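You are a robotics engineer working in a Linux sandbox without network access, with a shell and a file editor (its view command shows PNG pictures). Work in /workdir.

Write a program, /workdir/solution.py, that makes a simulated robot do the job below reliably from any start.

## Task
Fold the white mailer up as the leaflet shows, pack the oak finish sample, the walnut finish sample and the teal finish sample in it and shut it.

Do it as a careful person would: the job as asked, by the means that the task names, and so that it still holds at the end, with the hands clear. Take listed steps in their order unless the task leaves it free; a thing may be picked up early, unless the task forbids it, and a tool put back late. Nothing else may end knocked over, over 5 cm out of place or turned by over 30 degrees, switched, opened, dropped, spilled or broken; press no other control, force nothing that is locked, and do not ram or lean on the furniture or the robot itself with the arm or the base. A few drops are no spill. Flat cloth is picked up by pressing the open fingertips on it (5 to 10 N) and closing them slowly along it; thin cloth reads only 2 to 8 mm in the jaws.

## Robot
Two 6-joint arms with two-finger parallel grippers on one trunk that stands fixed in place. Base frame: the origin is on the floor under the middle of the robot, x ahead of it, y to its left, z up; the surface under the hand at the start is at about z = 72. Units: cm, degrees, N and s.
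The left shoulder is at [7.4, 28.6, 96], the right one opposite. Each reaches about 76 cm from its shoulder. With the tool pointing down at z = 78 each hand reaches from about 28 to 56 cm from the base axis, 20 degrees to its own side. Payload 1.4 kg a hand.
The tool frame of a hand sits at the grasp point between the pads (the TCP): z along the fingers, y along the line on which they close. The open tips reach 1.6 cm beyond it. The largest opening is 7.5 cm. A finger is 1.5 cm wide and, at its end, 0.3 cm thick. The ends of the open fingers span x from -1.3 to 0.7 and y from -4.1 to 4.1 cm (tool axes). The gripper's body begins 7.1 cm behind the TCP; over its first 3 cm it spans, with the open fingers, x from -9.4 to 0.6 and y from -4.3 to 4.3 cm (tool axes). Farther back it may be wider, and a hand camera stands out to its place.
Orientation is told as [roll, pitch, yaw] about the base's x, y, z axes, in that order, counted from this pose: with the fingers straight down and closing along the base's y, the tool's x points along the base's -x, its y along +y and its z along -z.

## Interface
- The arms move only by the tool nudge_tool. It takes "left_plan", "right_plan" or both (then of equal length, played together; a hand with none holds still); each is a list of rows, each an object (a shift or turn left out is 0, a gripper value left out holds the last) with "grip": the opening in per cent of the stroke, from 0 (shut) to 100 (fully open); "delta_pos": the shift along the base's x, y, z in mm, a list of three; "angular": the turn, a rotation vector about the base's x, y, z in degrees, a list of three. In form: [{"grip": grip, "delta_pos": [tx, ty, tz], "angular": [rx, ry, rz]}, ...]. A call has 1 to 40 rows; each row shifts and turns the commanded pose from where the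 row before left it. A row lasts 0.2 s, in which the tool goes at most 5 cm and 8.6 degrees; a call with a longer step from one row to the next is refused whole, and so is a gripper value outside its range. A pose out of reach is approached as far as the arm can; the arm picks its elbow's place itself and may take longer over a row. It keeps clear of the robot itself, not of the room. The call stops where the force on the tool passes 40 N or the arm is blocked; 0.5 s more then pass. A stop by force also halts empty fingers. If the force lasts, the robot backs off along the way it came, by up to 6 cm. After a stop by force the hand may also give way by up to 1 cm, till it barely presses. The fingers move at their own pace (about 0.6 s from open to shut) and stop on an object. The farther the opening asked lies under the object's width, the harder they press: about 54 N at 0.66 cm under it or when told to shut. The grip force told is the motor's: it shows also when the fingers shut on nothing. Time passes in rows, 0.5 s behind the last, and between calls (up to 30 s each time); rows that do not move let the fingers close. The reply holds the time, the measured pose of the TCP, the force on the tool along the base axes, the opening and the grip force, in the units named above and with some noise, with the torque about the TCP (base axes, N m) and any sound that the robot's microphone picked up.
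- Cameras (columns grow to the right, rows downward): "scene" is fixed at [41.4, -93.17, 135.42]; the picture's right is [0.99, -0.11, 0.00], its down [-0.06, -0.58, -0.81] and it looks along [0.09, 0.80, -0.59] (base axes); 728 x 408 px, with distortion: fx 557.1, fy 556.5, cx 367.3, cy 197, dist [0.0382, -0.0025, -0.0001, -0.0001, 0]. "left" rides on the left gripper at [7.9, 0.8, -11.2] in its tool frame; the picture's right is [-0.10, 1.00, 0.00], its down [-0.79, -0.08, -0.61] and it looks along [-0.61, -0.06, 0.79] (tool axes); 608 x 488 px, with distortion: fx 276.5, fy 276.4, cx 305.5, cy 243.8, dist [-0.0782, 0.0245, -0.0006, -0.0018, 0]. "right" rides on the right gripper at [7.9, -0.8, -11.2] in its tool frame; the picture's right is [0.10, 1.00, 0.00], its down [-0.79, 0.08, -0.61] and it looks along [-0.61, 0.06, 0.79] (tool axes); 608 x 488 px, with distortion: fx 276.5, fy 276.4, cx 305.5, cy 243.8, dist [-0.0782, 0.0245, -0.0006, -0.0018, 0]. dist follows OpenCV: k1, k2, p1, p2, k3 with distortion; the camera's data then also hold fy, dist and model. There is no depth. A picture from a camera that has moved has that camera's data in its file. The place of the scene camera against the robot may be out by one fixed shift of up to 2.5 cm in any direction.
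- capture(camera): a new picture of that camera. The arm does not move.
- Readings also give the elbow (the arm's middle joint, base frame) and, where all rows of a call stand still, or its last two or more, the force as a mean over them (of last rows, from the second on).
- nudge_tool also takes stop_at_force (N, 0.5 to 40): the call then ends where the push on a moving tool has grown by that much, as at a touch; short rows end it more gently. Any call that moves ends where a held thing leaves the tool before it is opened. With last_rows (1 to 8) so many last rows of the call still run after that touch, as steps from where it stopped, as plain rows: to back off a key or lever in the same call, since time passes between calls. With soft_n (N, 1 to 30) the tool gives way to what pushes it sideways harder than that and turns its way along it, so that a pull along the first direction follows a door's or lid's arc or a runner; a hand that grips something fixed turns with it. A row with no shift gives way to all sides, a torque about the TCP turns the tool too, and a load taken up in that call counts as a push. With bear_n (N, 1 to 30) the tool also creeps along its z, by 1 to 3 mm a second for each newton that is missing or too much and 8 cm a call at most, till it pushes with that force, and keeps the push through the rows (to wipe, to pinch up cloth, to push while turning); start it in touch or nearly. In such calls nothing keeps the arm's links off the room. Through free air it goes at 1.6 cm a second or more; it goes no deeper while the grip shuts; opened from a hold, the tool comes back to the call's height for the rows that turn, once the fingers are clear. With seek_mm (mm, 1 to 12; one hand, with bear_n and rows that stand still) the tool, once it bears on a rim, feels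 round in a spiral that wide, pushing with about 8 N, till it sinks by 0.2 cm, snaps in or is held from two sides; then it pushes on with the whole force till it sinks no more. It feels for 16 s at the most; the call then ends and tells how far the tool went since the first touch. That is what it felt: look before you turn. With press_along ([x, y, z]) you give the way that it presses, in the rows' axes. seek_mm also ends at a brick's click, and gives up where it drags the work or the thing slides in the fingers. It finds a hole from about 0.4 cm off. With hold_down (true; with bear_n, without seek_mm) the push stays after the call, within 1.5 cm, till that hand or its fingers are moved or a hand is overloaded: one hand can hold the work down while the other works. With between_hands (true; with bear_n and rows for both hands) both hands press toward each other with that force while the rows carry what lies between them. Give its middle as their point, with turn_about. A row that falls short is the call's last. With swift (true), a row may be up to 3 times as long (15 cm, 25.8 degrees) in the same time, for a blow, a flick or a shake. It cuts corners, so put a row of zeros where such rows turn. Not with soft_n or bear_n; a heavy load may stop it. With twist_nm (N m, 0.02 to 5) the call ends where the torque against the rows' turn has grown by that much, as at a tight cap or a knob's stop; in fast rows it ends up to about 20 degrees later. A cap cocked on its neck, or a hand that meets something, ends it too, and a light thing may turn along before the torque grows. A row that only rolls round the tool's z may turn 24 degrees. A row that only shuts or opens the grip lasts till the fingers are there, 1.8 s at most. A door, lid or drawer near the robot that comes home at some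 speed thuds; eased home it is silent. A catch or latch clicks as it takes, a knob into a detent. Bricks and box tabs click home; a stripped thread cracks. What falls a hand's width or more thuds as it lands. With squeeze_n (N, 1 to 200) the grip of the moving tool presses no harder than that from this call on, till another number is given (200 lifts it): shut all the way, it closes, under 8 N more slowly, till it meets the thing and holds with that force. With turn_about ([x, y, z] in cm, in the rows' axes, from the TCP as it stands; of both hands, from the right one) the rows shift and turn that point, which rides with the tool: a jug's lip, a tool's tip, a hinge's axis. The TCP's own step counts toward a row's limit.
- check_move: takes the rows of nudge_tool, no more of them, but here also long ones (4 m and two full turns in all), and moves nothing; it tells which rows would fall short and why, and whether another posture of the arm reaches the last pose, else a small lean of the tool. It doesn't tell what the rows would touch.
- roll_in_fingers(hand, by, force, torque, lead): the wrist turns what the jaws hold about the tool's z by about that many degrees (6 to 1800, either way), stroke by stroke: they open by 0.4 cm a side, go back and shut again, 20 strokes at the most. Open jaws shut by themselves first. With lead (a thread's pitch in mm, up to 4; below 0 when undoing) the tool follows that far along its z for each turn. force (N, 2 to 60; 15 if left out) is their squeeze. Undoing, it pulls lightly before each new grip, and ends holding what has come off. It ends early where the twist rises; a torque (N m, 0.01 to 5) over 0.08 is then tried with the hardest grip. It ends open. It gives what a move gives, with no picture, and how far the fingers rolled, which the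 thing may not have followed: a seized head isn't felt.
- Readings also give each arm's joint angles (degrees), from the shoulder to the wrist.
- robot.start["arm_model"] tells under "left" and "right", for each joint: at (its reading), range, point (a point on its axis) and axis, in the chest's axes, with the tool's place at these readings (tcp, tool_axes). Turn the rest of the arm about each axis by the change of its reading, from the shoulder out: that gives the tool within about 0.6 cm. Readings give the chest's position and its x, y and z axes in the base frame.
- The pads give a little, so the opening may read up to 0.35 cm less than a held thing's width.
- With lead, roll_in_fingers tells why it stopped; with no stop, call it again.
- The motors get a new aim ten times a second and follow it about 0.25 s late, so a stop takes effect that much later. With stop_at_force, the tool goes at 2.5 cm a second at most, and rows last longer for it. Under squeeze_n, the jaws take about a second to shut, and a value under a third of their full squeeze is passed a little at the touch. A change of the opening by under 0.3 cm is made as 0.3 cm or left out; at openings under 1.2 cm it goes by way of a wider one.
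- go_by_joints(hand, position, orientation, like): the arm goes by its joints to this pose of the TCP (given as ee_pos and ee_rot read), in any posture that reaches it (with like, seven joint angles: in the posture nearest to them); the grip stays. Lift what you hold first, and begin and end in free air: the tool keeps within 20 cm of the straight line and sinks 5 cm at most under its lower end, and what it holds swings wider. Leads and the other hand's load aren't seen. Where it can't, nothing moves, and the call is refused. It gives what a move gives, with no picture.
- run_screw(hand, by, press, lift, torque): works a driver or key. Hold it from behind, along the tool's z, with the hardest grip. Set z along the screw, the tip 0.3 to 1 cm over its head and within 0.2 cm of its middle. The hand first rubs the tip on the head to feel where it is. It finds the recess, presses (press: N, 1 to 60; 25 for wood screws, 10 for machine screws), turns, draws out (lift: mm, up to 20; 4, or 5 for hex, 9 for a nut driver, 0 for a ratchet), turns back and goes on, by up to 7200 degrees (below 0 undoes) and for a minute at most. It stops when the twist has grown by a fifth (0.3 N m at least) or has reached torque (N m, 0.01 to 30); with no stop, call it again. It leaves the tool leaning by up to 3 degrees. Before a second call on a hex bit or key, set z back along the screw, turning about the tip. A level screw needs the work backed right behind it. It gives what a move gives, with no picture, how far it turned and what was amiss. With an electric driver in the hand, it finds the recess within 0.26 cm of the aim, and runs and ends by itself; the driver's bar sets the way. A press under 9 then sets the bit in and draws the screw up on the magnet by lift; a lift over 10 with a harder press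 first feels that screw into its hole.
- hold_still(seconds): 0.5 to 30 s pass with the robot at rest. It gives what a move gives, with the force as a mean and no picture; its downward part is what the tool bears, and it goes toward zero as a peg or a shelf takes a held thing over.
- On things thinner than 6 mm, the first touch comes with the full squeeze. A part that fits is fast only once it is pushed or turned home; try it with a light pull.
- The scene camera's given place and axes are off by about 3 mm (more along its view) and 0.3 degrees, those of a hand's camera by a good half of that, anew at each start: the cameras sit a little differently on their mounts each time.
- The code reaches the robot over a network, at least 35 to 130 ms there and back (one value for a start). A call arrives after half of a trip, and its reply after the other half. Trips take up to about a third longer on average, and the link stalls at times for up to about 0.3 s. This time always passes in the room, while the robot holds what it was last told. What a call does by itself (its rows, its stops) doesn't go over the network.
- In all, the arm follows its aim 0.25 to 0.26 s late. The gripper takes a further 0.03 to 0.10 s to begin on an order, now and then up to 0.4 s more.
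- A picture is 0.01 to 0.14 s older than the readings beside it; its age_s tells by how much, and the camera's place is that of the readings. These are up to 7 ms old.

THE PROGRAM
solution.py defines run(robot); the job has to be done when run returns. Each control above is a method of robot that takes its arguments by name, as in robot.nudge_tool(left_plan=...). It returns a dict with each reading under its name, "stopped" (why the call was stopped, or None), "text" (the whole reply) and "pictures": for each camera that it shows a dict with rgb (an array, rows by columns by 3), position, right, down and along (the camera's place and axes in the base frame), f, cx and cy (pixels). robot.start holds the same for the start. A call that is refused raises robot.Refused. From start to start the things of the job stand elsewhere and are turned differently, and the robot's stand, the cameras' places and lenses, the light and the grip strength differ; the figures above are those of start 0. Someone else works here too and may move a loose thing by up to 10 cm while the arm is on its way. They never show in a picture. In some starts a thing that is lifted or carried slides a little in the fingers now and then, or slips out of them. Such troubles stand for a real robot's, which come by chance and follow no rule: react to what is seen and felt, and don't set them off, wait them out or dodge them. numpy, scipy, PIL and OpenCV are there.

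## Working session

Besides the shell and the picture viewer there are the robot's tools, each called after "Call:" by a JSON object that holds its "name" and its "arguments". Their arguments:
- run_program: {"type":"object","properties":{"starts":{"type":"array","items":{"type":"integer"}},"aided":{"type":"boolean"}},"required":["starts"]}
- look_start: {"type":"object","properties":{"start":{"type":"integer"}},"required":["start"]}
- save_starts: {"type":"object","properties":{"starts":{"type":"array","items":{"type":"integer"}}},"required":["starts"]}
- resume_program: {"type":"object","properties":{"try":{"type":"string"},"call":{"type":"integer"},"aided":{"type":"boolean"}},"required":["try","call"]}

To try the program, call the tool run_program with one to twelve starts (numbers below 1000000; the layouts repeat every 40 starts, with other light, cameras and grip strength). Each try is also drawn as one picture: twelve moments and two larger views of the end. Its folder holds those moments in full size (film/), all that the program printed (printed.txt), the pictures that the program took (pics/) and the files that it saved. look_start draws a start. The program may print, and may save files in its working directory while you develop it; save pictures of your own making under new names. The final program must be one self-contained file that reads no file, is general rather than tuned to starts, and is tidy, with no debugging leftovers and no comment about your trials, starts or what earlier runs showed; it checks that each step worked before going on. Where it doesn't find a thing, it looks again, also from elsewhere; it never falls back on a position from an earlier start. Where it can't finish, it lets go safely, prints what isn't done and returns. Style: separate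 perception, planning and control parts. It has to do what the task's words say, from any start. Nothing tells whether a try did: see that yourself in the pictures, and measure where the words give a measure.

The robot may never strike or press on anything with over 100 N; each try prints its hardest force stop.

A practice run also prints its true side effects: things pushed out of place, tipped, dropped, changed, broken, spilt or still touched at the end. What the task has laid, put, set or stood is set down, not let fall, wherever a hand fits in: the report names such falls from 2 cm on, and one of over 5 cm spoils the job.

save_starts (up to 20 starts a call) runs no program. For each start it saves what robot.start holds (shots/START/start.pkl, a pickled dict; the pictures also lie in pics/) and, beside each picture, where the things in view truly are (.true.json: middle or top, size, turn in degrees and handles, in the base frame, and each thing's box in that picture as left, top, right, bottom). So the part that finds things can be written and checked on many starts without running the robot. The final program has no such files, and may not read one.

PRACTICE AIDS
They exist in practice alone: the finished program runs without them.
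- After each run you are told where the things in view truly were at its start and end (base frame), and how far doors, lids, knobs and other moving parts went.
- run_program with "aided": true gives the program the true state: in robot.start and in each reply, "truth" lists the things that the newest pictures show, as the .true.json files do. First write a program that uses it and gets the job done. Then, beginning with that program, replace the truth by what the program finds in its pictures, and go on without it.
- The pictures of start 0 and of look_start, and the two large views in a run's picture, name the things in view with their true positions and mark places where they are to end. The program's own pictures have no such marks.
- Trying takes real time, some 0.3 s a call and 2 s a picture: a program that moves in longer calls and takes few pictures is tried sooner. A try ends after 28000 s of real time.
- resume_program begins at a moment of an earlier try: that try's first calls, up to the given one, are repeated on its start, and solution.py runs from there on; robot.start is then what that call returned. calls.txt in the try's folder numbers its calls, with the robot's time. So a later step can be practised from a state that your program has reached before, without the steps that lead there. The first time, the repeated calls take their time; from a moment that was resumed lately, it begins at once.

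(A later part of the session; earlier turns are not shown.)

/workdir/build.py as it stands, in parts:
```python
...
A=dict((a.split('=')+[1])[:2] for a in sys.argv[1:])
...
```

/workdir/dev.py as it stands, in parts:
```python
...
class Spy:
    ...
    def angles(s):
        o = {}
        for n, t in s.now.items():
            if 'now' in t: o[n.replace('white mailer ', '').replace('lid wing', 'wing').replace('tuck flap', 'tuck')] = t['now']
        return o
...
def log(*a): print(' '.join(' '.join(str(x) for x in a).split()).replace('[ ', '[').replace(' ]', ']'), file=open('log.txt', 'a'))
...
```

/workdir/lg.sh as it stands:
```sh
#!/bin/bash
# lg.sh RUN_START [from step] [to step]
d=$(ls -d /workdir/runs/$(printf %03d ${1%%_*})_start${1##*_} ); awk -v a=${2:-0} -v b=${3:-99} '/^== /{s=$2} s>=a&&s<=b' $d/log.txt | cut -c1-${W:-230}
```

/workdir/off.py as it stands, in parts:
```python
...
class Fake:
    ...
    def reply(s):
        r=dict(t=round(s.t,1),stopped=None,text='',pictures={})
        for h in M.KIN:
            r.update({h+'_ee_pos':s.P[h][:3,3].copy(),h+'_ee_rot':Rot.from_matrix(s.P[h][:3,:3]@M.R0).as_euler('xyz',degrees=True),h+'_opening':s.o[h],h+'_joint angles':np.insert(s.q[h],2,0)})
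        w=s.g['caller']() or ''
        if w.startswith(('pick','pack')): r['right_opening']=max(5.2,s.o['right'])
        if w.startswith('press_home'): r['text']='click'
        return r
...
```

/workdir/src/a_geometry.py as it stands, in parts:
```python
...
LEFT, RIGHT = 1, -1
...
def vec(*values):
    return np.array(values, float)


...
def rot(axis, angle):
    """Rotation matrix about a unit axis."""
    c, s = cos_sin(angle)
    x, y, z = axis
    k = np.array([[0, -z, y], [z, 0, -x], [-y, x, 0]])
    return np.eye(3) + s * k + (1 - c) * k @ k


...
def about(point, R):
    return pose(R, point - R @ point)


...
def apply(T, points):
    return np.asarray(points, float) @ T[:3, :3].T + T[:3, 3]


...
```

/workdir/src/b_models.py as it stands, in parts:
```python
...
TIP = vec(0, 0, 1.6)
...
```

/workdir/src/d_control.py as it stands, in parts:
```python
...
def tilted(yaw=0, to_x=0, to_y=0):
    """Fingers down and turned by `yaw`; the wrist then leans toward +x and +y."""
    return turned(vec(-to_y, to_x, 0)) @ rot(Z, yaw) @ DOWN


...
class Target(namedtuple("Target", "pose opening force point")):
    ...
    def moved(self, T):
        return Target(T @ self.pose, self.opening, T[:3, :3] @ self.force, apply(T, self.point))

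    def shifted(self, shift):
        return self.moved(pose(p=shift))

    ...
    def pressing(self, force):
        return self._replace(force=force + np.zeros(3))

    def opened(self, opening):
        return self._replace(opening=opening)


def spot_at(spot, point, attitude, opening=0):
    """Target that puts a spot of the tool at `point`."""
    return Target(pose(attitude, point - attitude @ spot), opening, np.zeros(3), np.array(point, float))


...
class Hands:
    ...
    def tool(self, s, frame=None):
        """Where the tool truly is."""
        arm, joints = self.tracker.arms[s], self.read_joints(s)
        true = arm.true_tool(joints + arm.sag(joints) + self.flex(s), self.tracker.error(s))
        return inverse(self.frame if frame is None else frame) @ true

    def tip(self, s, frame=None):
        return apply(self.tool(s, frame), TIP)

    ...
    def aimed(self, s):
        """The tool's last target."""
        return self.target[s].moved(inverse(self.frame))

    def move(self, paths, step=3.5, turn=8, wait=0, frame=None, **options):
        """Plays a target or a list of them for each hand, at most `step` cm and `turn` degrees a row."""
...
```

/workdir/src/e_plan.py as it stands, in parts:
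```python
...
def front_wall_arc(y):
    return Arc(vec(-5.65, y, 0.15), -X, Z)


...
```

Call:
{"name": "resume_program", "arguments": {"try": "072_start21", "call": 135, "aided": true}}

```text
start 21: the program ran to its end; ended at 351 s after 45 calls; force stops 1, the hardest at 62 N; side effects: sample mailer front is still touched; sample mailer right front ear is still touched; sample mailer right back ear is still touched; picture: runs/078_start21/film.png
truly, at the start (base frame, cm): white mailer middle [40.7, 5.3, 72.1], turned -67.0 degrees; oak finish sample middle [36.9, -24.5, 74.2], turned -94.0 degrees; white mailer inside top [41.0, 5.5, 72.3], turned -67.0 degrees; walnut finish sample middle [45.8, -25.0, 74.2], turned -94.0 degrees; teal finish sample middle [54.8, -25.6, 74.2], turned -94.0 degrees; white mailer front wall middle [32.5, 1.8, 72.1], turned to 0.0 degrees (shut 90.0, open 0.0); white mailer left front ear middle [27.9, 12.9, 72.1], turned to -0.0 degrees (shut 90.0, open 0.0); sample board middle [45.8, -25.0, 72.7], turned -94.0 degrees; white mailer right front ear middle [37.3, -9.2, 72.1], turned to -0.0 degrees (shut 90.0, open 0.0); white mailer left outer wall middle [35.5, 17.3, 72.1], turned to -0.0 degrees (shut 90.0, open 0.0); white mailer right inner wall middle [48.6, -13.3, 72.1], turned to 0.0 degrees (shut 90.0, open 0.0); white mailer left wall top middle [34.1, 20.6, 72.1], turned to 0.0 degrees (shut 90.0, open 0.0); white mailer right wall top middle [47.2, -10.0, 72.1], turned to 0.0 degrees (shut 90.0, open 0.0); white mailer right outer wall middle [45.8, -6.7, 72.1], turned to -0.0 degrees (shut 90.0, open 0.0); white mailer left inner wall middle [32.7, 23.9, 72.1], turned to 0.0 degrees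 (shut 90.0, open 0.0); white mailer back wall middle [48.9, 8.8, 72.1], turned to -0.0 degrees (shut 90.0, open 0.0)
truly, at the end (base frame, cm): white mailer middle [40.1, 11.1, 72.2], turned -88.0 degrees; white mailer inside top [40.5, 11.2, 72.4], turned -88.0 degrees; walnut finish sample middle [45.8, -25.0, 74.2], turned -94.0 degrees; teal finish sample middle [54.8, -25.6, 74.2], turned -94.0 degrees; white mailer right front ear middle [37.2, 1.6, 75.3], turned to 90.4 degrees (shut 90.0, open 0.0); white mailer right back ear middle [43.5, 1.8, 75.3], turned to 90.4 degrees (shut 90.0, open 0.0); white mailer right outer wall middle [40.5, -1.9, 72.2], turned to 0.0 degrees (shut 90.0, open 0.0); white mailer front wall middle [34.4, 11.0, 75.4], turned to 88.9 degrees (shut 90.0, open 0.0); white mailer left front ear middle [34.0, 23.0, 75.3], turned to -1.3 degrees (shut 90.0, open 0.0); white mailer right wall top middle [40.6, -5.5, 72.2], turned to 0.0 degrees (shut 90.0, open 0.0); white mailer right lid wing middle [45.9, 0.2, 84.2], turned to 1.3 degrees (shut 90.0, open 0.0); white mailer left outer wall middle [39.8, 24.2, 72.2], turned to 0.0 degrees (shut 90.0, open 0.0); white mailer back wall middle [45.8, 11.3, 75.5], turned to 90.0 degrees (shut 90.0, open 0.0); white mailer right inner wall middle [40.7, -9.1, 72.2], turned to 0.0 degrees (shut 90.0, open 0.0); white mailer left back ear middle [45.5, 23.3, 75.4], turned to -0.9 degrees (shut 90.0, open 0.0); white mailer left wall top middle [39.7, 27.8, 72.2], turned to 0.0 degrees (shut 90.0, open 0.0)
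truly, parts that move: white mailer front wall turns from 90 (shut) to 0 (open) degrees: 0 at the start, 0 to 92.6 on the way, 88.9 at the end; white mailer left front ear turns from 90 (shut) to 0 (open) degrees: -0 at the start, -1.3 to -0 on the way, -1.3 at the end; white mailer right front ear turns from 90 (shut) to 0 (open) degrees: -0 at the start, -0 to 111.7 on the way, 90.4 at the end; white mailer left outer wall turns from 90 (shut) to 0 (open) degrees: -0 at the start, -0 to -0 on the way, 0 at the end; white mailer right inner wall turns from 90 (shut) to 0 (open) degrees: 0 at the start, 0 to 0 on the way, 0 at the end; white mailer left wall top turns from 90 (shut) to 0 (open) degrees: 0 at the start, 0 to 0 on the way, 0 at the end; white mailer right wall top turns from 90 (shut) to 0 (open) degrees: 0 at the start, 0 to 0 on the way, 0 at the end; white mailer right outer wall turns from 90 (shut) to 0 (open) degrees: -0 at the start, -0 to 0.1 on the way, 0 at the end
```

```bash
cd /workdir && ./lg.sh 78_21 | grep -v '#'
```

```text
front ff 0.1 bw 81.7 fw 88.7 lean 11
-- try 56 1.4 0.7 4 0 10
up 0.09 ff 0.2 bw 79.7 fw 89.0 lean 57
shut ff 2.7 bw 79.4 fw 89.0 lean 56
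down -0.19 ff 7.8 bw 80.4 fw 89.3 lean 56
firm -0.18 ff 58.8 bw 80.5 fw 89.3 lean 56
LOOK 0 left FAILED [39.7 10.9 0.3] B[-0.1 0. 0.2] bw 82/80 fw 93/89 lid 0/? rbe 77/90 rfe 112/90
open ff 0.0 bw 77.6 fw 89.1 lean 58
-- try 56 1.4 0.7 4 10 6
up 0.11 ff 0.0 bw 77.4 fw 88.7 lean 56
shut ff 6.6 bw 77.2 fw 88.7 lean 56
down -1.58 ff 6.1 bw 92.4 fw 88.9 lean 45
firm -1.65 ff 58.9 bw 92.4 fw 88.9 lean 45
LOOK 1 left FAILED [39.7 10.9 0.3] B[0. 0.1 0.6] bw 82/92 fw 93/89 lid 0/? rbe 77/91 rfe 112/91
open ff 0.1 bw 81.8 fw 88.7 lean 46
-- try 45 1.2 0.7 4 0 10
up 0.81 ff 0.0 bw 78.4 fw 88.6 lean 45
shut ff 2.5 bw 78.3 fw 88.6 lean 45
down -0.13 ff 5.9 bw 89.0 fw 88.7 lean 44
firm -0.16 ff 59.0 bw 89.0 fw 88.7 lean 44
LOOK 2 left FAILED [39.7 10.9 0.3] B[0.1 0.1 0.6] bw 82/89 fw 93/89 lid 0/? rbe 77/90 rfe 112/90
open ff 0.4 bw 81.8 fw 88.7 lean 45
-- try 45 1.2 0.7 4 10 6
up 0.64 ff 0.4 bw 79.6 fw 88.6 lean 45
shut ff 4.3 bw 79.0 fw 88.6 lean 45
down -0.59 ff 4.2 bw 91.1 fw 88.5 lean 34
firm -0.53 ff 59.1 bw 91.2 fw 88.5 lean 34
LOOK 3 left FAILED [39.7 10.9 0.3] B[0.1 0.1 0.8] bw 82/91 fw 93/88 lid 0/? rbe 77/90 rfe 112/90
open ff 0.0 bw 81.8 fw 88.5 lean 35
-- try 56 1.4 1.1 4 0 12
up 1.09 ff 0.0 bw 79.1 fw 88.5 lean 56
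shut ff 4.2 bw 78.7 fw 88.9 lean 56
down -0.51 ff 2.8 bw 90.1 fw 88.8 lean 54
!! TROUBLE stopped in row 1 (right hand): the force on the tool passed its limit at 62 N (the readings are from after the stop); the commanded pose is now the measured one
END t 351 cpu 3 bw=90 fw=89 lbe=-1 rbe=90 rfe=90 rw=1
```

```bash
cd /workdir && ./lg.sh 78_21 | grep '#\|--'| cut -c1-130; sed -n 1,400p src/c_perception.py
```

```text
257#136 x_1:1556 L[-5.5 5.1 3.7] o0.2 fw=89 rfe=88
260#137 x_1:1558 R[2. -9.2 2.7] o5.0
-- try 56 1.4 0.7 4 0 10
262#138 x_1:1561 R[2.4 -8.8 2.7]e[0.7 0.7 1.9] o3.5 bw=80 rbe=79 rfe=90
264#139 x_1:1563 R[2.6 -9.3 2.8]e[0.9 0.2 1.] o1.3 rbe=87 rfe=96
266#140 x_1:1566 R[2.6 -9.2 2.8]e[0.8 0.3 0.4] o1.3
267#141 x_1:1566 R[2.1 -9.6 2.8] o1.3 rbe=84 rfe=88
269#142 x_1:1568 R[2.1 -9.5 2.8] o0.3 rbe=90 rfe=90
273#143 x_1:1570 R[2.1 -9.2 2.5]e[0.3 0.3 1.7] o0.3
275#144 x_1:1571 R[2.1 -9.2 2.5]e[0.4 0.3 1.7] o0.2
279#146 x_1:1573 R[3. -8.3 2.8]e[1.2 1.2 2.] o3.5 bw=78 rbe=84 rfe=86
-- try 56 1.4 0.7 4 10 6
281#147 x_1:1561 R[3.1 -8.2 2.9]e[1.3 1.3 2.] o3.5
283#148 x_1:1563 R[3.1 -8.8 2.9]e[1.3 0.7 1.1] o1.3 rbe=90 rfe=96
285#149 x_1:1566 R[2.7 -9.1 2.8]e[0.9 0.3 0.3] o1.3 rbe=86 rfe=88
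286#150 x_1:1566 R[2.3 -9.5 3.]e[0.6 0. -0.3] o1.3 rbe=84
288#151 x_1:1568 R[2.2 -9.2 2.9]e[0.4 0.2 -0.3] o0.3 rbe=90 rfe=90
292#152 x_1:1570 R[1.6 -9.2 1.3]e[-0.2 0.2 0.5] o0.3 bw=92
295#153 x_1:1571 R[1.6 -9. 1.2]e[-0.3 0.5 0.5] o0.2
298#155 x_1:1573 R[2. -9. 1.4]e[0.2 0.4 0.7] o3.5 bw=82 rbe=78 rfe=88
-- try 45 1.2 0.7 4 0 10
300#156 x_1:1561 R[1.9 -9.1 1.2]e[0.3 0.4 0.5] o3.5
302#157 x_1:1563 R[1.8 -9.5 1.3] o1.3 rbe=84
304#158 x_1:1566 R[1.8 -9.5 1.8]e[0.1 -0. -0.7] o1.3 bw=80
305#159 x_1:1566 R[1.8 -9.4 2.1]e[0.2 0.1 -0.5] o1.3
306#160 x_1:1568 R[1.8 -9.4 2.]e[0.2 0.1 -0.6] o0.3 rbe=89
311#161 x_1:1570 R[1.4 -9.1 1.1]e[-0.2 0.4 0.4] o0.3 bw=89 rfe=90
313#162 x_1:1571 R[1.4 -9. 1.1]e[-0.2 0.5 0.3] o0.2
316#164 x_1:1573 R[2. -9. 1.3]e[0.3 0.5 0.5] o3.5 bw=82 rbe=78 rfe=88
-- try 45 1.2 0.7 4 10 6
318#165 x_1:1561 R[1.9 -9.1 1.2]e[0.3 0.3 0.4] o3.5
320#166 x_1:1563 R[1.9 -9.6 1.2]e[0.2 -0.1 -0.5] o1.3 rbe=82
322#167 x_1:1566 R[1.8 -9.6 1.7]e[0.1 -0.2 -0.7] o1.3 bw=80
323#168 x_1:1566 R[1.9 -9.7 1.8]e[0.2 -0.3 -0.8] o1.3
325#169 x_1:1568 R[1.8 -9.6 1.9]e[0.2 -0.1 -0.8] o0.3 rbe=88
328#170 x_1:1570 R[1.3 -9.4 0.6] o0.3 bw=91 rbe=90 rfe=90
331#171 x_1:1571 R[1.3 -9.1 0.6] o0.2
334#173 x_1:1573 R[1.8 -9.3 0.8] o3.5 bw=82 rbe=78 rfe=88
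-- try 56 1.4 1.1 4 0 12
338#174 x_1:1561 R[2.9 -8.8 2.8]e[1.1 0.7 2.] o3.5
340#175 x_1:1563 R[2.9 -9.3 2.8]e[1.1 0.2 0.5] o1.3 rbe=84 rfe=96
341#176 x_1:1566 R[2.1 -9.5 2.9]e[0.4 -0.1 -0.5] o1.3 rbe=82 rfe=88
343#177 x_1:1566 R[2. -9.5 3.9]e[0.3 -0. -0.5] o1.3 bw=79
345#178 x_1:1568 R[2. -9.4 4.] o0.3 rbe=88
350#179 x_1:1570 R[1.2 -9.2 2.3]e[-0.5 0.3 1.5] o0.3 bw=90 rfe=90
351#180 x_1:1571 R[1.8 -9.3 2.7]e[0. 0.2 1.8] o0.2 rbe=90 stopped in row 1 (right hand): the force on the tool passed its limit at
# ---------------------------------------------------------------- perception

class View:
    """A picture without lens distortion, with maps of what tells card from plywood."""

    def __init__(self, picture):
        self.focal = vec(picture["f"], picture.get("fy", picture["f"]))
        self.centre = vec(picture["cx"], picture["cy"])
        lens = np.array([[self.focal[0], 0, self.centre[0]], [0, self.focal[1], self.centre[1]], Z])
        self.rgb = cv2.undistort(np.asarray(picture["rgb"]), lens, np.array(picture.get("dist", np.zeros(5)), float))
        axes = np.c_[picture["right"], picture["down"], picture["along"]]
        self.read_pose = pose(Rotation.from_matrix(axes).as_matrix(), picture["position"])
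        self.log = np.log(cv2.GaussianBlur(self.rgb.astype(np.float32), (0, 0), 0.6) + 8)
        self.blue = self.log[..., 2] - self.log[..., 0]
        self.light = np.ascontiguousarray(self.log[..., 1])
        bright = np.percentile(self.light, 90)
        dark = cv2.morphologyEx((self.light < bright - 1.3).astype(np.uint8), cv2.MORPH_OPEN, np.ones((7, 7)))
        self.clear = 1 - cv2.dilate(dark, np.ones((7, 7))).astype(np.float32)
        self.wood = np.percentile(self.blue[self.light > bright - 0.55], 25)
        self.card = np.clip((self.blue - self.wood - 0.05) / 0.07, 0, 1)

    def hide(self, points):
        """Leaves out what a convex body, given in the camera's frame, covers."""
        ahead = points[points[:, 2] > 1]
        if len(ahead) > 2:
            hull = cv2.convexHull(np.round(self.pixels(ahead)).astype(np.int32))
            cv2.fillConvexPoly(self.clear, hull, 0)
            cv2.polylines(self.clear, [hull], True, 0, 9)

    def pixels(self, points):
        return points[..., :2] / np.maximum(points[..., 2:], 0.1) * self.focal + self.centre

    def rays(self, pixels):
        return np.c_[(pixels - self.centre) / self.focal, np.ones(len(pixels))]

    @staticmethod
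    def read(image, pixels):
        return cv2.remap(image, pixels.astype(np.float32), None, cv2.INTER_LINEAR)

    def profiles(self, image, pixels, normals, radius):
        """Values of a map on a line through each pixel, averaged a little sideways."""
        line = pixels[:, None] + np.arange(-radius, radius + 1)[:, None] * normals[:, None]
        side = (normals[:, ::-1] * (1, -1))[:, None]
        return sum(self.read(image, line + k * side) for k in (-1.5, 0, 1.5)) / 3

    def card_ends(self, rim, radius):
        """How surely the card ends at each step along the normals of a predicted rim."""
        blue, light, card, clear = (self.profiles(image, rim.pixels, rim.normals, radius + 4)
                                    for image in (self.blue, self.light, self.card, self.clear))

        def at(values, k):
            return values[:, 4 + k:values.shape[1] - 4 + k]

        warmer = sum(w * (at(blue, -k) - at(blue, k)) for k, w in ((1, 0.4), (2, 0.35), (3, 0.25)))
        darker = at(light, -1) - at(light, 1)
        step = np.where(rim.cut[:, None], darker, abs(darker)) * np.clip(warmer / 0.04, 0, 1)
        clear = at(clear, 0) > 0.99
        return np.maximum(warmer + 0.3 * step, 0), np.maximum(at(card, -2), at(card, -4)) * clear, clear[:, radius]


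def find_samples(view, plane, span):
    """The samples whose tops lie in a plane (its pose in the camera's frame), within `span` of
    its origin. They are found by their white labels and told apart by their colours."""
    def disc(size):
        return cv2.getStructuringElement(cv2.MORPH_ELLIPSE, (size, size))

    def colours(centre, axes, alongs, acrosses):
        spots = centre + np.array([(a, b) for a in alongs for b in acrosses]) @ axes
        return view.read(view.log, view.pixels(apply(plane, np.c_[spots, np.zeros(len(spots))]))[None])[0]

    scale = 8
    grid = np.arange(-span, span, 1 / scale)
    spots = np.stack(np.meshgrid(grid, grid, [0]), -1)[:, :, 0]
    white = view.read(view.log, view.pixels(apply(plane, spots))).min(2)
    white = cv2.morphologyEx(white, cv2.MORPH_CLOSE, disc(7))
    excess = cv2.morphologyEx(white, cv2.MORPH_TOPHAT, disc(23))
    _, patches, stats, _ = cv2.connectedComponentsWithStats((excess > 0.36).astype(np.uint8))
    found = {}
    for i in np.flatnonzero(abs(stats[:, 4] / scale ** 2 - 11) < 6):
        patch = patches == i
        points = spots[patch & (white > np.percentile(white[patch], 75) - 0.33)][:, :2]
        centre = points.mean(0)
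        variances, axes = np.linalg.eigh(np.cov(points.T))
        axes = axes.T[::-1]
        if (abs(np.sqrt(12 * variances[::-1]) - LABEL) > (0.75, 0.5)).any():
            continue
        alongs = np.linspace(-3.2, 3.2, 9)
        own = np.median(colours(centre, axes, (-3.4, -3.1, 3.1, 3.4), (-0.5, 0, 0.5)), axis=0)
        unlike = [abs(colours(centre, axes, alongs, k * vec(1.9, 2.4, 2.9, 3.3)) - own).mean() for k in (1, -1)]
        red, green, blue = own - np.percentile(colours(centre, axes, alongs / 1.5, (-0.5, 0, 0.5)), 85, axis=0)
        if min(unlike) < 0.15 and max(red, green) - min(red, blue) > 0.25:
            name = "teal" if green > red + 0.2 else "walnut" if green < -0.75 else "oak"
            centre = centre + axes[1] * LABEL_OFFSET * np.sign(unlike[1] - unlike[0])
            found[name] = np.r_[centre, np.degrees(np.arctan2(axes[0, 1], axes[0, 0]))]
    return found


Rim = namedtuple("Rim", "panels points pixels normals cut")


def cast(poses, rays):
    """Depth at which each camera ray meets the mailer, and whether that spot is white."""
    depth, white = np.full(len(rays), np.inf), np.zeros(len(rays), bool)
    for panel, T in zip(PANELS.values(), poses):
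        normals = panel.normals @ T[:3, :3].T
        slope = rays @ normals.T + 1e-9
        reach = (panel.offsets + normals @ T[:3, 3]) / slope
        entry = np.where(slope < 0, reach, -np.inf)
        near = entry.max(1)
        hit = (near < np.where(slope > 0, reach, np.inf).min(1)) & (near > 0) & (near < depth)
        depth[hit], white[hit] = near[hit], panel.white[entry[hit].argmax(1)]
    return depth, white


def placed(poses, panels, points):
    return np.einsum("nij,nj->ni", poses[panels, :3, :3], points) + poses[panels, :3, 3]


def predict_rim(view, poses):
    """Points at which white card should border on a cut edge or on what lies behind.
    `poses` are the panels' in the camera's frame; the normals point away from the white."""
    rim = np.vstack([panel.rim for panel in PANELS.values()])
    panels = np.concatenate([[i] * len(panel.rim) for i, panel in enumerate(PANELS.values())])
    points = placed(poses, panels, rim[:, :3])
    pixels = view.pixels(points)
    along = view.pixels(placed(poses, panels, rim[:, :3] + 0.7 * rim[:, 3:])) - pixels
    spacing = np.linalg.norm(along, axis=1)
    keep = (points[:, 2] > 4) & (spacing > 1.5) & (abs(pixels - view.centre) < view.centre - 8).all(1)
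    panels, rim, points, pixels = panels[keep], rim[keep], points[keep], pixels[keep]
    normals = (along[keep] / spacing[keep, None])[:, ::-1] * (1, -1)
    offsets = vec(-2.5, -0.4, 0.4, 1.8)[:, None, None]
    hit, white = (a.reshape(4, -1) for a in cast(poses, view.rays((pixels + offsets * normals).reshape(-1, 2))))
    flip = white[2]
    border = np.where(flip, white[3] & ~white[1] & ~white[0], white[0] & white[1] & ~white[3])
    keep = border & (np.minimum(hit[1], hit[2]) > points[:, 2] - 0.35)
    cut = np.isfinite(np.where(flip, hit[0], hit[3]))
    normals[flip] *= -1
    eye, spots = inverse(poses[0])[:3, 3], apply(inverse(poses[0]), points)
    behind = eye + (spots - eye) * (eye[2] / np.maximum(eye[2] - spots[:, 2], 1e-3))[:, None]
    foot = (spots[:, 2] < 0.4) & (poses[panels, :3, 2] @ poses[0, :3, 2] < 0.5)
    keep &= cut | ((np.linalg.norm(behind, axis=1) < 45) & ~foot)
    return Rim(panels[keep], rim[keep, :3], pixels[keep], normals[keep], cut[keep])


def rim_support(view, rim, tolerance):
    """For each rim point: 1 if the picture shows it, -1 if not, 0 if it is hidden."""
    if not len(rim.pixels):
        return np.zeros(0)
    drop, card, clear = view.card_ends(rim, tolerance)
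    return np.where((drop * card).max(1) > 0.055, 1, -1) * clear


class Tracker:
    """Keeps the mailer's place and crease angles and both arms' errors, as a Kalman
    filter fed by fits of the mailer's model to the hand cameras' pictures."""

    SCATTER = vec(0.08, 0.08, 0.08, 0.15, 0.15, 0.15, 0.05, 0.3, 0.3)   # of camera and base, per picture
    SLOT = {LEFT: np.arange(3, 21), RIGHT: np.arange(21, 39)}

    def __init__(self, start):
        chest = np.array(start["chest position"], float)
        self.arms = {s: Arm(start["arm_model"][name], chest) for s, name in NAME.items()}
        self.mounts = {s: inverse(self.arms[s].tool) @ View(start["pictures"][name]).read_pose
                       for s, name in NAME.items()}
        self.state = np.r_[40, 12, 0, Arm.ERROR, Arm.ERROR]
        self.covariance = np.diag(np.r_[0, 0, 0, Arm.SPREAD, Arm.SPREAD] ** 2)
        self.angles = {name: 0.0 for name in PANELS if name != "base"}
        self.spreads = {}

    @property
    def place(self):
        return self.state[:3].copy()

    def error(self, s):
        return self.state[self.SLOT[s]]

    def expect(self, place, shift, turn):
        """The mailer should now be at `place`, give or take so much."""
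        self.state[:3] = place
        self.covariance[:3, :3] += np.diag(vec(shift, shift, turn) ** 2)

    def joints_of(self, s, view, near):
        """Joint angles at a picture, with the sag under the arm's weight."""
        joints = self.arms[s].solve(view.read_pose @ inverse(self.mounts[s]), near)
        return joints + self.arms[s].sag(joints)

    def camera(self, s, joints, error):
        return self.arms[s].true_tool(joints, error) @ self.mounts[s] @ small_move(error[12:])

    def search(self, view, camera, shift, turn):
        """Likely places of the mailer within `shift` and `turn` of where it is thought to be."""
        poses = np.array(list(panel_poses(self.angles).values()))
        eye = inverse(on_table(self.place)) @ camera
        aloft = pose(rot(X, 180), (8, 0, 45))
        if any(self.angles.values()):
            aloft = eye.copy()
            ahead = unit(vec(2, 0, 4) - eye[:3, 3])
            across = unit(np.cross(ahead, eye[:3, 1] + 0.01))
            aloft[:3, :3] = np.c_[-across, np.cross(across, ahead), ahead]
        seen = inverse(aloft) @ poses
        rim = predict_rim(view, seen)
        depth = placed(seen, rim.panels, rim.points)[:, 2:]
        step = rim.normals * view.focal / depth
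        outer = view.rays(rim.pixels + step)
        free = np.flatnonzero(np.isinf(cast(seen, outer)[0]))[::2]
        probes = np.vstack([apply(aloft, (rays * depth)[free]) for rays in (view.rays(rim.pixels - step), outer)])
        card = cv2.GaussianBlur((2 * view.card - 1) * view.clear, (0, 0), 3)
        grid = np.arange(-shift, shift + 0.1, max(1, shift / 16))
        shifts = np.stack(np.meshgrid(grid, grid, [0]), -1).reshape(-1, 3)
        found, back = [], inverse(camera)
        for heading in self.place[2] + np.arange(-turn, turn + 0.1, max(4, turn / 30)):
            points = apply(back @ on_table((*self.place[:2], heading)), probes)
            values = view.read(card, view.pixels(points + (shifts @ back[:3, :3].T)[:, None]))
            inside, outside = np.split(values, 2, axis=1)
            scores = np.minimum(inside, -outside).sum(1) + 0.25 * (inside - outside).sum(1)
            found.append((scores.max(), np.r_[self.place[:2] + shifts[scores.argmax(), :2], heading]))
        return [place for _, place in sorted(found, key=lambda entry: -entry[0])]

    def scan(self, view, base, angles, name, choices):
        """The angle of one crease that the picture bears out best."""
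        scores = [rim_support(view, predict_rim(view, base @ np.array(list(
            panel_poses({**angles, name: choice}).values()))), 3).sum() for choice in choices]
        return float(choices[np.argmax(np.convolve(np.pad(scores, 1, "edge"), (1, 3, 1), "valid"))])

    def fit(self, s, view, joints, place, angles, loose):
        """Fits the model to a picture, beginning at `place` and `angles`; `loose` gives the
        spread of the creases that may be off. Returns None if too little is in view."""
        own, count = np.r_[0:3, self.SLOT[s]], len(self.state)
        prior = np.r_[self.state, np.zeros(9), [angles[name] for name in loose]]
        covariance = np.diag(np.r_[np.zeros(count), self.SCATTER, list(loose.values())] ** 2)
        covariance[:count, :count] = self.covariance
        information = np.linalg.inv(covariance)
        active = np.r_[own, count:len(prior)]

        def base_at(v):
            camera = self.camera(s, joints, v[self.SLOT[s]]) @ small_move(v[count:count + 6])
            return inverse(camera) @ on_table(v) @ small_move(np.r_[0, 0, v[count + 6:count + 9], 0])

        def folds_at(v):
            return np.array(list(panel_poses({**angles, **dict(zip(loose, v[count + 9:]))}).values()))

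        value, spread = np.r_[place, prior[3:]], covariance
        for shrink in (1, 0.6, 0.35, 0.2, 0.1, 0.05):
            base, folds = base_at(value), folds_at(value)
            rim = predict_rim(view, base @ folds)
            if len(rim.pixels) < 12:
                return None
            J = np.zeros((len(rim.pixels), len(prior)))
            for i in active:
                nudged = value + 0.01 * (np.arange(len(prior)) == i)
                poses = base_at(nudged) @ folds if i < count + 9 else base @ folds_at(nudged)
                J[:, i] = ((view.pixels(placed(poses, rim.panels, rim.points)) - rim.pixels) * rim.normals).sum(1) * 100
            doubt = np.clip(np.sqrt(((J @ covariance) * J).sum(1)), 0, 22) * shrink
            radius = int(2 * doubt.max() + 5)
            drop, card, clear = view.card_ends(rim, radius)
            strength = np.minimum(drop, 0.2) * card * (drop >= np.roll(drop, 1, 1)) * (drop > np.roll(drop, -1, 1))
            strength[:, [0, -1]] = 0
            noise = np.hypot(0.7, 0.06 * view.focal[0] / placed(base @ folds, rim.panels, rim.points)[:, 2])
            step, rows = np.zeros(len(prior)), np.arange(len(J))
            for narrow in (1, 0.8, 0.6, 0.45):
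                width = np.hypot(1.5 * noise, 1.5 * narrow * doubt)
                off = np.arange(-radius, radius + 1) - (J @ step)[:, None]
                pick = np.clip((strength * np.exp(-0.5 * (off / width[:, None]) ** 2)).argmax(1), 1, 2 * radius - 1)
                before, peak, after = (drop[rows, pick + k] for k in (-1, 0, 1))
                miss = pick - radius + np.clip(0.5 * (before - after) / np.minimum(before - 2 * peak + after, -1e-6), -1, 1)
                weight = (strength[rows, pick] > 0.05) * clear / (1 + ((miss - J @ step) / width) ** 2) ** 2
                weight /= (2 * noise) ** 2 + (0.7 * narrow * doubt) ** 2
                spread = np.linalg.inv(information + J.T @ (J * weight[:, None]))
                step = spread @ (J.T @ (weight * miss) + information @ (prior - value))
            value = value + step
        rim = predict_rim(view, base_at(value) @ folds_at(value))
        support = rim_support(view, rim, 1)
        return Fit(value[:count], spread[:count, :count], {**angles, **dict(zip(loose, value[count + 9:]))},
                   dict(zip(loose, np.sqrt(np.diag(spread))[count + 9:])), rim, support, base_at(value))

    def accept(self, fit):
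        self.state, self.covariance, self.angles, self.spreads = fit[:4]


class Fit(namedtuple("Fit", "state covariance angles spreads rim support base")):
    def share(self, *names):
        """How much of the predicted rim (of these panels) the picture shows."""
        chosen = [i for i, name in enumerate(PANELS) if name in names or not names]
        support = self.support[np.isin(self.rim.panels, chosen)]
        return (support > 0).sum() / (abs(support).sum() + 2)

    @property
    def score(self):
        return self.support.sum()
```

```bash
cd /workdir
cat > x1.py <<'E'
def x_1(job, spy):
    H = job.hands; s = RIGHT
    def ff(t): A = spy.angles(); log('   ', t, 'ff', H.reply['right_finger_force'], 'bw', A.get('back wall'), 'fw', A.get('front wall'), 'lean %.0f' % np.degrees(np.arccos(-H.tool(s)[2, 2])), H.tip(s))
    H.move({LEFT: H.aimed(LEFT).moved(about(front_wall_arc(5).centre, rot(Y, 88 - job.tracker.angles['front wall'])))}, step=1, turn=3, wait=1); ff('front')
    def grip(lean, x, h, o=0, y=-9.49): return spot_at(vec(0.65, 0, 1.6), vec(x, y, 0.3 + h), tilted(0, -lean, 0), o)
    H.move({s: [grip(40, -1, 10, 5, -9.9), grip(40, 0.8, 2, 5, -9.9)]})
    for lean, x, h, q, F in ((38, 0.8, 0.5, 4, 10), (38, 0.3, 0.5, 4, 10), (38, 1.3, 0.5, 4, 10), (38, 0.8, 0.5, 7, 12), (38, 0.8, 0.8, 4, 10), (38, 0.8, 0.5, 2, 10), (41, 0.8, 0.5, 4, 10), (38, -0.2, 0.5, 4, 10)):
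        log('-- try', lean, x, h, q, F)
        H.move({s: [grip(lean, x, 1, 4.5, -9.9), grip(lean, x, 0, 4.5, -9.9).pressing(-3 * Z)]}, step=0.7, turn=3, wait=1, squeeze_n=200); z0 = H.tip(s)[2]; ff('floor')
        t = grip(lean, x, 0, 4.5, -9.7); t = t.shifted((z0 - apply(t.pose, TIP)[2] + h + 0.2) * Z)
        for _ in range(4):
            H.move({s: t}, step=0.5, wait=1)
            d = z0 + h - H.tip(s)[2]
            if d < 0.1: break
            t = t.shifted(d * Z)
        H.move({s: t.opened(1.2)}, wait=1)
        H.move({s: t.opened(0)}, wait=4, squeeze_n=q); ff('shut %.2f' % (H.tip(s)[2] - z0))
        t = grip(lean, x, 0)
        H.move({s: t.pressing(-F * Z)}, step=0.5, turn=3, wait=2); ff('down %.2f' % (H.tip(s)[2] - z0))
        H.move({s: t.pressing(-12 * Z)}, step=0.5, turn=3, wait=3, squeeze_n=200)
        if x == -0.2: break
        H.move({s: [t, t.opened(4.5)]}, step=1, wait=2)
EXPERIMENT = x_1
E
python build.py resume=72_21:7 x=x1
```

```text
resume 072_start21 call 135
```

Call:
{"name": "resume_program", "arguments": {"try": "072_start21", "call": 135, "aided": true}}

```text
start 21: the program ran to its end; ended at 393 s after 63 calls; force stops 0; side effects: sample mailer front is still touched; sample mailer right front ear is still touched; picture: runs/079_start21/film.png
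truly, at the start (base frame, cm): white mailer middle [40.7, 5.3, 72.1], turned -67.0 degrees; oak finish sample middle [36.9, -24.5, 74.2], turned -94.0 degrees; white mailer inside top [41.0, 5.5, 72.3], turned -67.0 degrees; walnut finish sample middle [45.8, -25.0, 74.2], turned -94.0 degrees; teal finish sample middle [54.8, -25.6, 74.2], turned -94.0 degrees; white mailer front wall middle [32.5, 1.8, 72.1], turned to 0.0 degrees (shut 90.0, open 0.0); white mailer left front ear middle [27.9, 12.9, 72.1], turned to -0.0 degrees (shut 90.0, open 0.0); sample board middle [45.8, -25.0, 72.7], turned -94.0 degrees; white mailer right front ear middle [37.3, -9.2, 72.1], turned to -0.0 degrees (shut 90.0, open 0.0); white mailer left outer wall middle [35.5, 17.3, 72.1], turned to -0.0 degrees (shut 90.0, open 0.0); white mailer right inner wall middle [48.6, -13.3, 72.1], turned to 0.0 degrees (shut 90.0, open 0.0); white mailer left wall top middle [34.1, 20.6, 72.1], turned to 0.0 degrees (shut 90.0, open 0.0); white mailer right wall top middle [47.2, -10.0, 72.1], turned to 0.0 degrees (shut 90.0, open 0.0); white mailer right outer wall middle [45.8, -6.7, 72.1], turned to -0.0 degrees (shut 90.0, open 0.0); white mailer left inner wall middle [32.7, 23.9, 72.1], turned to 0.0 degrees (shut 90.0, open 0.0); white mailer back wall middle [48.9, 8.8, 72.1], turned to -0.0 degrees (shut 90.0, open 0.0)
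truly, at the end (base frame, cm): white mailer middle [39.8, 10.8, 72.2], turned -90.0 degrees; white mailer inside top [40.2, 10.8, 72.3], turned -90.0 degrees; walnut finish sample middle [45.8, -25.0, 74.2], turned -94.0 degrees; teal finish sample middle [54.8, -25.6, 74.2], turned -94.0 degrees; white mailer right front ear middle [36.6, 1.3, 75.3], turned to 90.2 degrees (shut 90.0, open 0.0); white mailer right outer wall middle [39.8, -2.3, 72.2], turned to 0.0 degrees (shut 90.0, open 0.0); white mailer right back ear middle [43.5, 0.8, 75.6], turned to 77.8 degrees (shut 90.0, open 0.0); white mailer front wall middle [34.1, 10.7, 75.4], turned to 89.2 degrees (shut 90.0, open 0.0); white mailer left front ear middle [33.9, 22.7, 75.3], turned to -1.3 degrees (shut 90.0, open 0.0); white mailer right wall top middle [39.9, -5.9, 72.2], turned to 0.0 degrees (shut 90.0, open 0.0); white mailer left outer wall middle [39.7, 23.9, 72.2], turned to 0.0 degrees (shut 90.0, open 0.0); white mailer right inner wall middle [39.9, -9.4, 72.2], turned to -0.0 degrees (shut 90.0, open 0.0); white mailer back wall middle [45.9, 10.8, 75.4], turned to 81.7 degrees (shut 90.0, open 0.0); white mailer right lid wing middle [47.1, -0.3, 84.0], turned to 1.3 degrees (shut 90.0, open 0.0); white mailer left wall top middle [39.6, 27.5, 72.2], turned to -0.0 degrees (shut 90.0, open 0.0); white mailer left back ear middle [45.8, 22.8, 75.2], turned to -0.9 degrees (shut 90.0, open 0.0)
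truly, parts that move: white mailer front wall turns from 90 (shut) to 0 (open) degrees: 0 at the start, 0 to 92.6 on the way, 89.2 at the end; white mailer left front ear turns from 90 (shut) to 0 (open) degrees: -0 at the start, -1.3 to -0 on the way, -1.3 at the end; white mailer right front ear turns from 90 (shut) to 0 (open) degrees: -0 at the start, -0 to 111.7 on the way, 90.2 at the end; white mailer left outer wall turns from 90 (shut) to 0 (open) degrees: -0 at the start, -0 to -0 on the way, 0 at the end; white mailer right inner wall turns from 90 (shut) to 0 (open) degrees: 0 at the start, 0 to 0 on the way, -0 at the end; white mailer left wall top turns from 90 (shut) to 0 (open) degrees: 0 at the start, 0 to 0 on the way, -0 at the end; white mailer right wall top turns from 90 (shut) to 0 (open) degrees: 0 at the start, 0 to 0 on the way, 0 at the end; white mailer right outer wall turns from 90 (shut) to 0 (open) degrees: -0 at the start, -0 to 0.2 on the way, 0 at the end
```

```bash
cd /workdir && ./lg.sh 79_21 | grep -v '#'
```

```text
front ff 0.1 bw 81.7 fw 88.3 lean 11 [-6.9 -12.2 19.]
-- try 38 0.8 0.5 4 10
floor ff 0.1 bw 81.7 fw 88.2 lean 37 [1.2 -9.8 0.7]
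shut 0.55 ff 6.5 bw 81.0 fw 88.4 lean 38 [1.5 -9.5 1.3]
down 0.01 ff 7.3 bw 87.5 fw 88.2 lean 37 [1.3 -9.3 0.7]
-- try 38 0.3 0.5 4 10
floor ff 0.0 bw 81.7 fw 88.1 lean 38 [1. -10.1 0.7]
shut 0.70 ff 6.4 bw 81.2 fw 88.1 lean 38 [1.1 -9.6 1.4]
down -0.03 ff 6.3 bw 88.3 fw 88.3 lean 37 [0.8 -9.4 0.7]
-- try 38 1.3 0.5 4 10
floor ff 0.1 bw 81.7 fw 88.2 lean 37 [1.8 -10. 0.8]
shut 0.55 ff 20.8 bw 81.3 fw 88.3 lean 38 [2. -9.6 1.3]
down -0.03 ff 20.8 bw 87.9 fw 88.1 lean 37 [1.8 -9.3 0.7]
-- try 38 0.8 0.5 7 12
floor ff 0.1 bw 81.7 fw 88.1 lean 37 [1.1 -10.1 0.7]
shut 0.84 ff 11.2 bw 80.9 fw 88.3 lean 38 [1.7 -9.6 1.6]
down -0.05 ff 9.9 bw 90.4 fw 88.1 lean 38 [1.3 -9.3 0.7]
-- try 38 0.8 0.8 4 10
floor ff 0.0 bw 81.7 fw 88.0 lean 37 [1.1 -10. 0.8]
shut 1.02 ff 6.8 bw 80.8 fw 88.2 lean 38 [1.5 -9.6 1.8]
down -0.13 ff 6.9 bw 92.4 fw 88.2 lean 37 [1. -9.4 0.6]
-- try 38 0.8 0.5 2 10
floor ff 0.0 bw 81.7 fw 88.1 lean 37 [1. -10.2 0.7]
shut 0.52 ff 6.1 bw 81.0 fw 88.2 lean 38 [1.4 -9.6 1.3]
down -0.04 ff 4.7 bw 86.6 fw 87.9 lean 37 [1.1 -9.3 0.7]
-- try 41 0.8 0.5 4 10
floor ff 0.0 bw 81.7 fw 87.9 lean 40 [1. -10.3 0.8]
shut 0.61 ff 6.8 bw 80.6 fw 88.3 lean 41 [1.3 -9.6 1.4]
down 0.01 ff 7.8 bw 87.5 fw 88.0 lean 40 [1.1 -9.3 0.8]
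-- try 38 -0.2 0.5 4 10
floor ff 0.1 bw 81.7 fw 87.9 lean 37 [-0.1 -10.1 0.7]
shut 0.65 ff 7.0 bw 81.7 fw 87.7 lean 38 [0.4 -9.7 1.4]
down 0.23 ff 5.4 bw 81.7 fw 89.1 lean 38 [0.3 -9.3 1.]
END t 393 cpu 1 bw=82 fw=88 lbe=-1 rbe=78 rfe=89 rw=1
```

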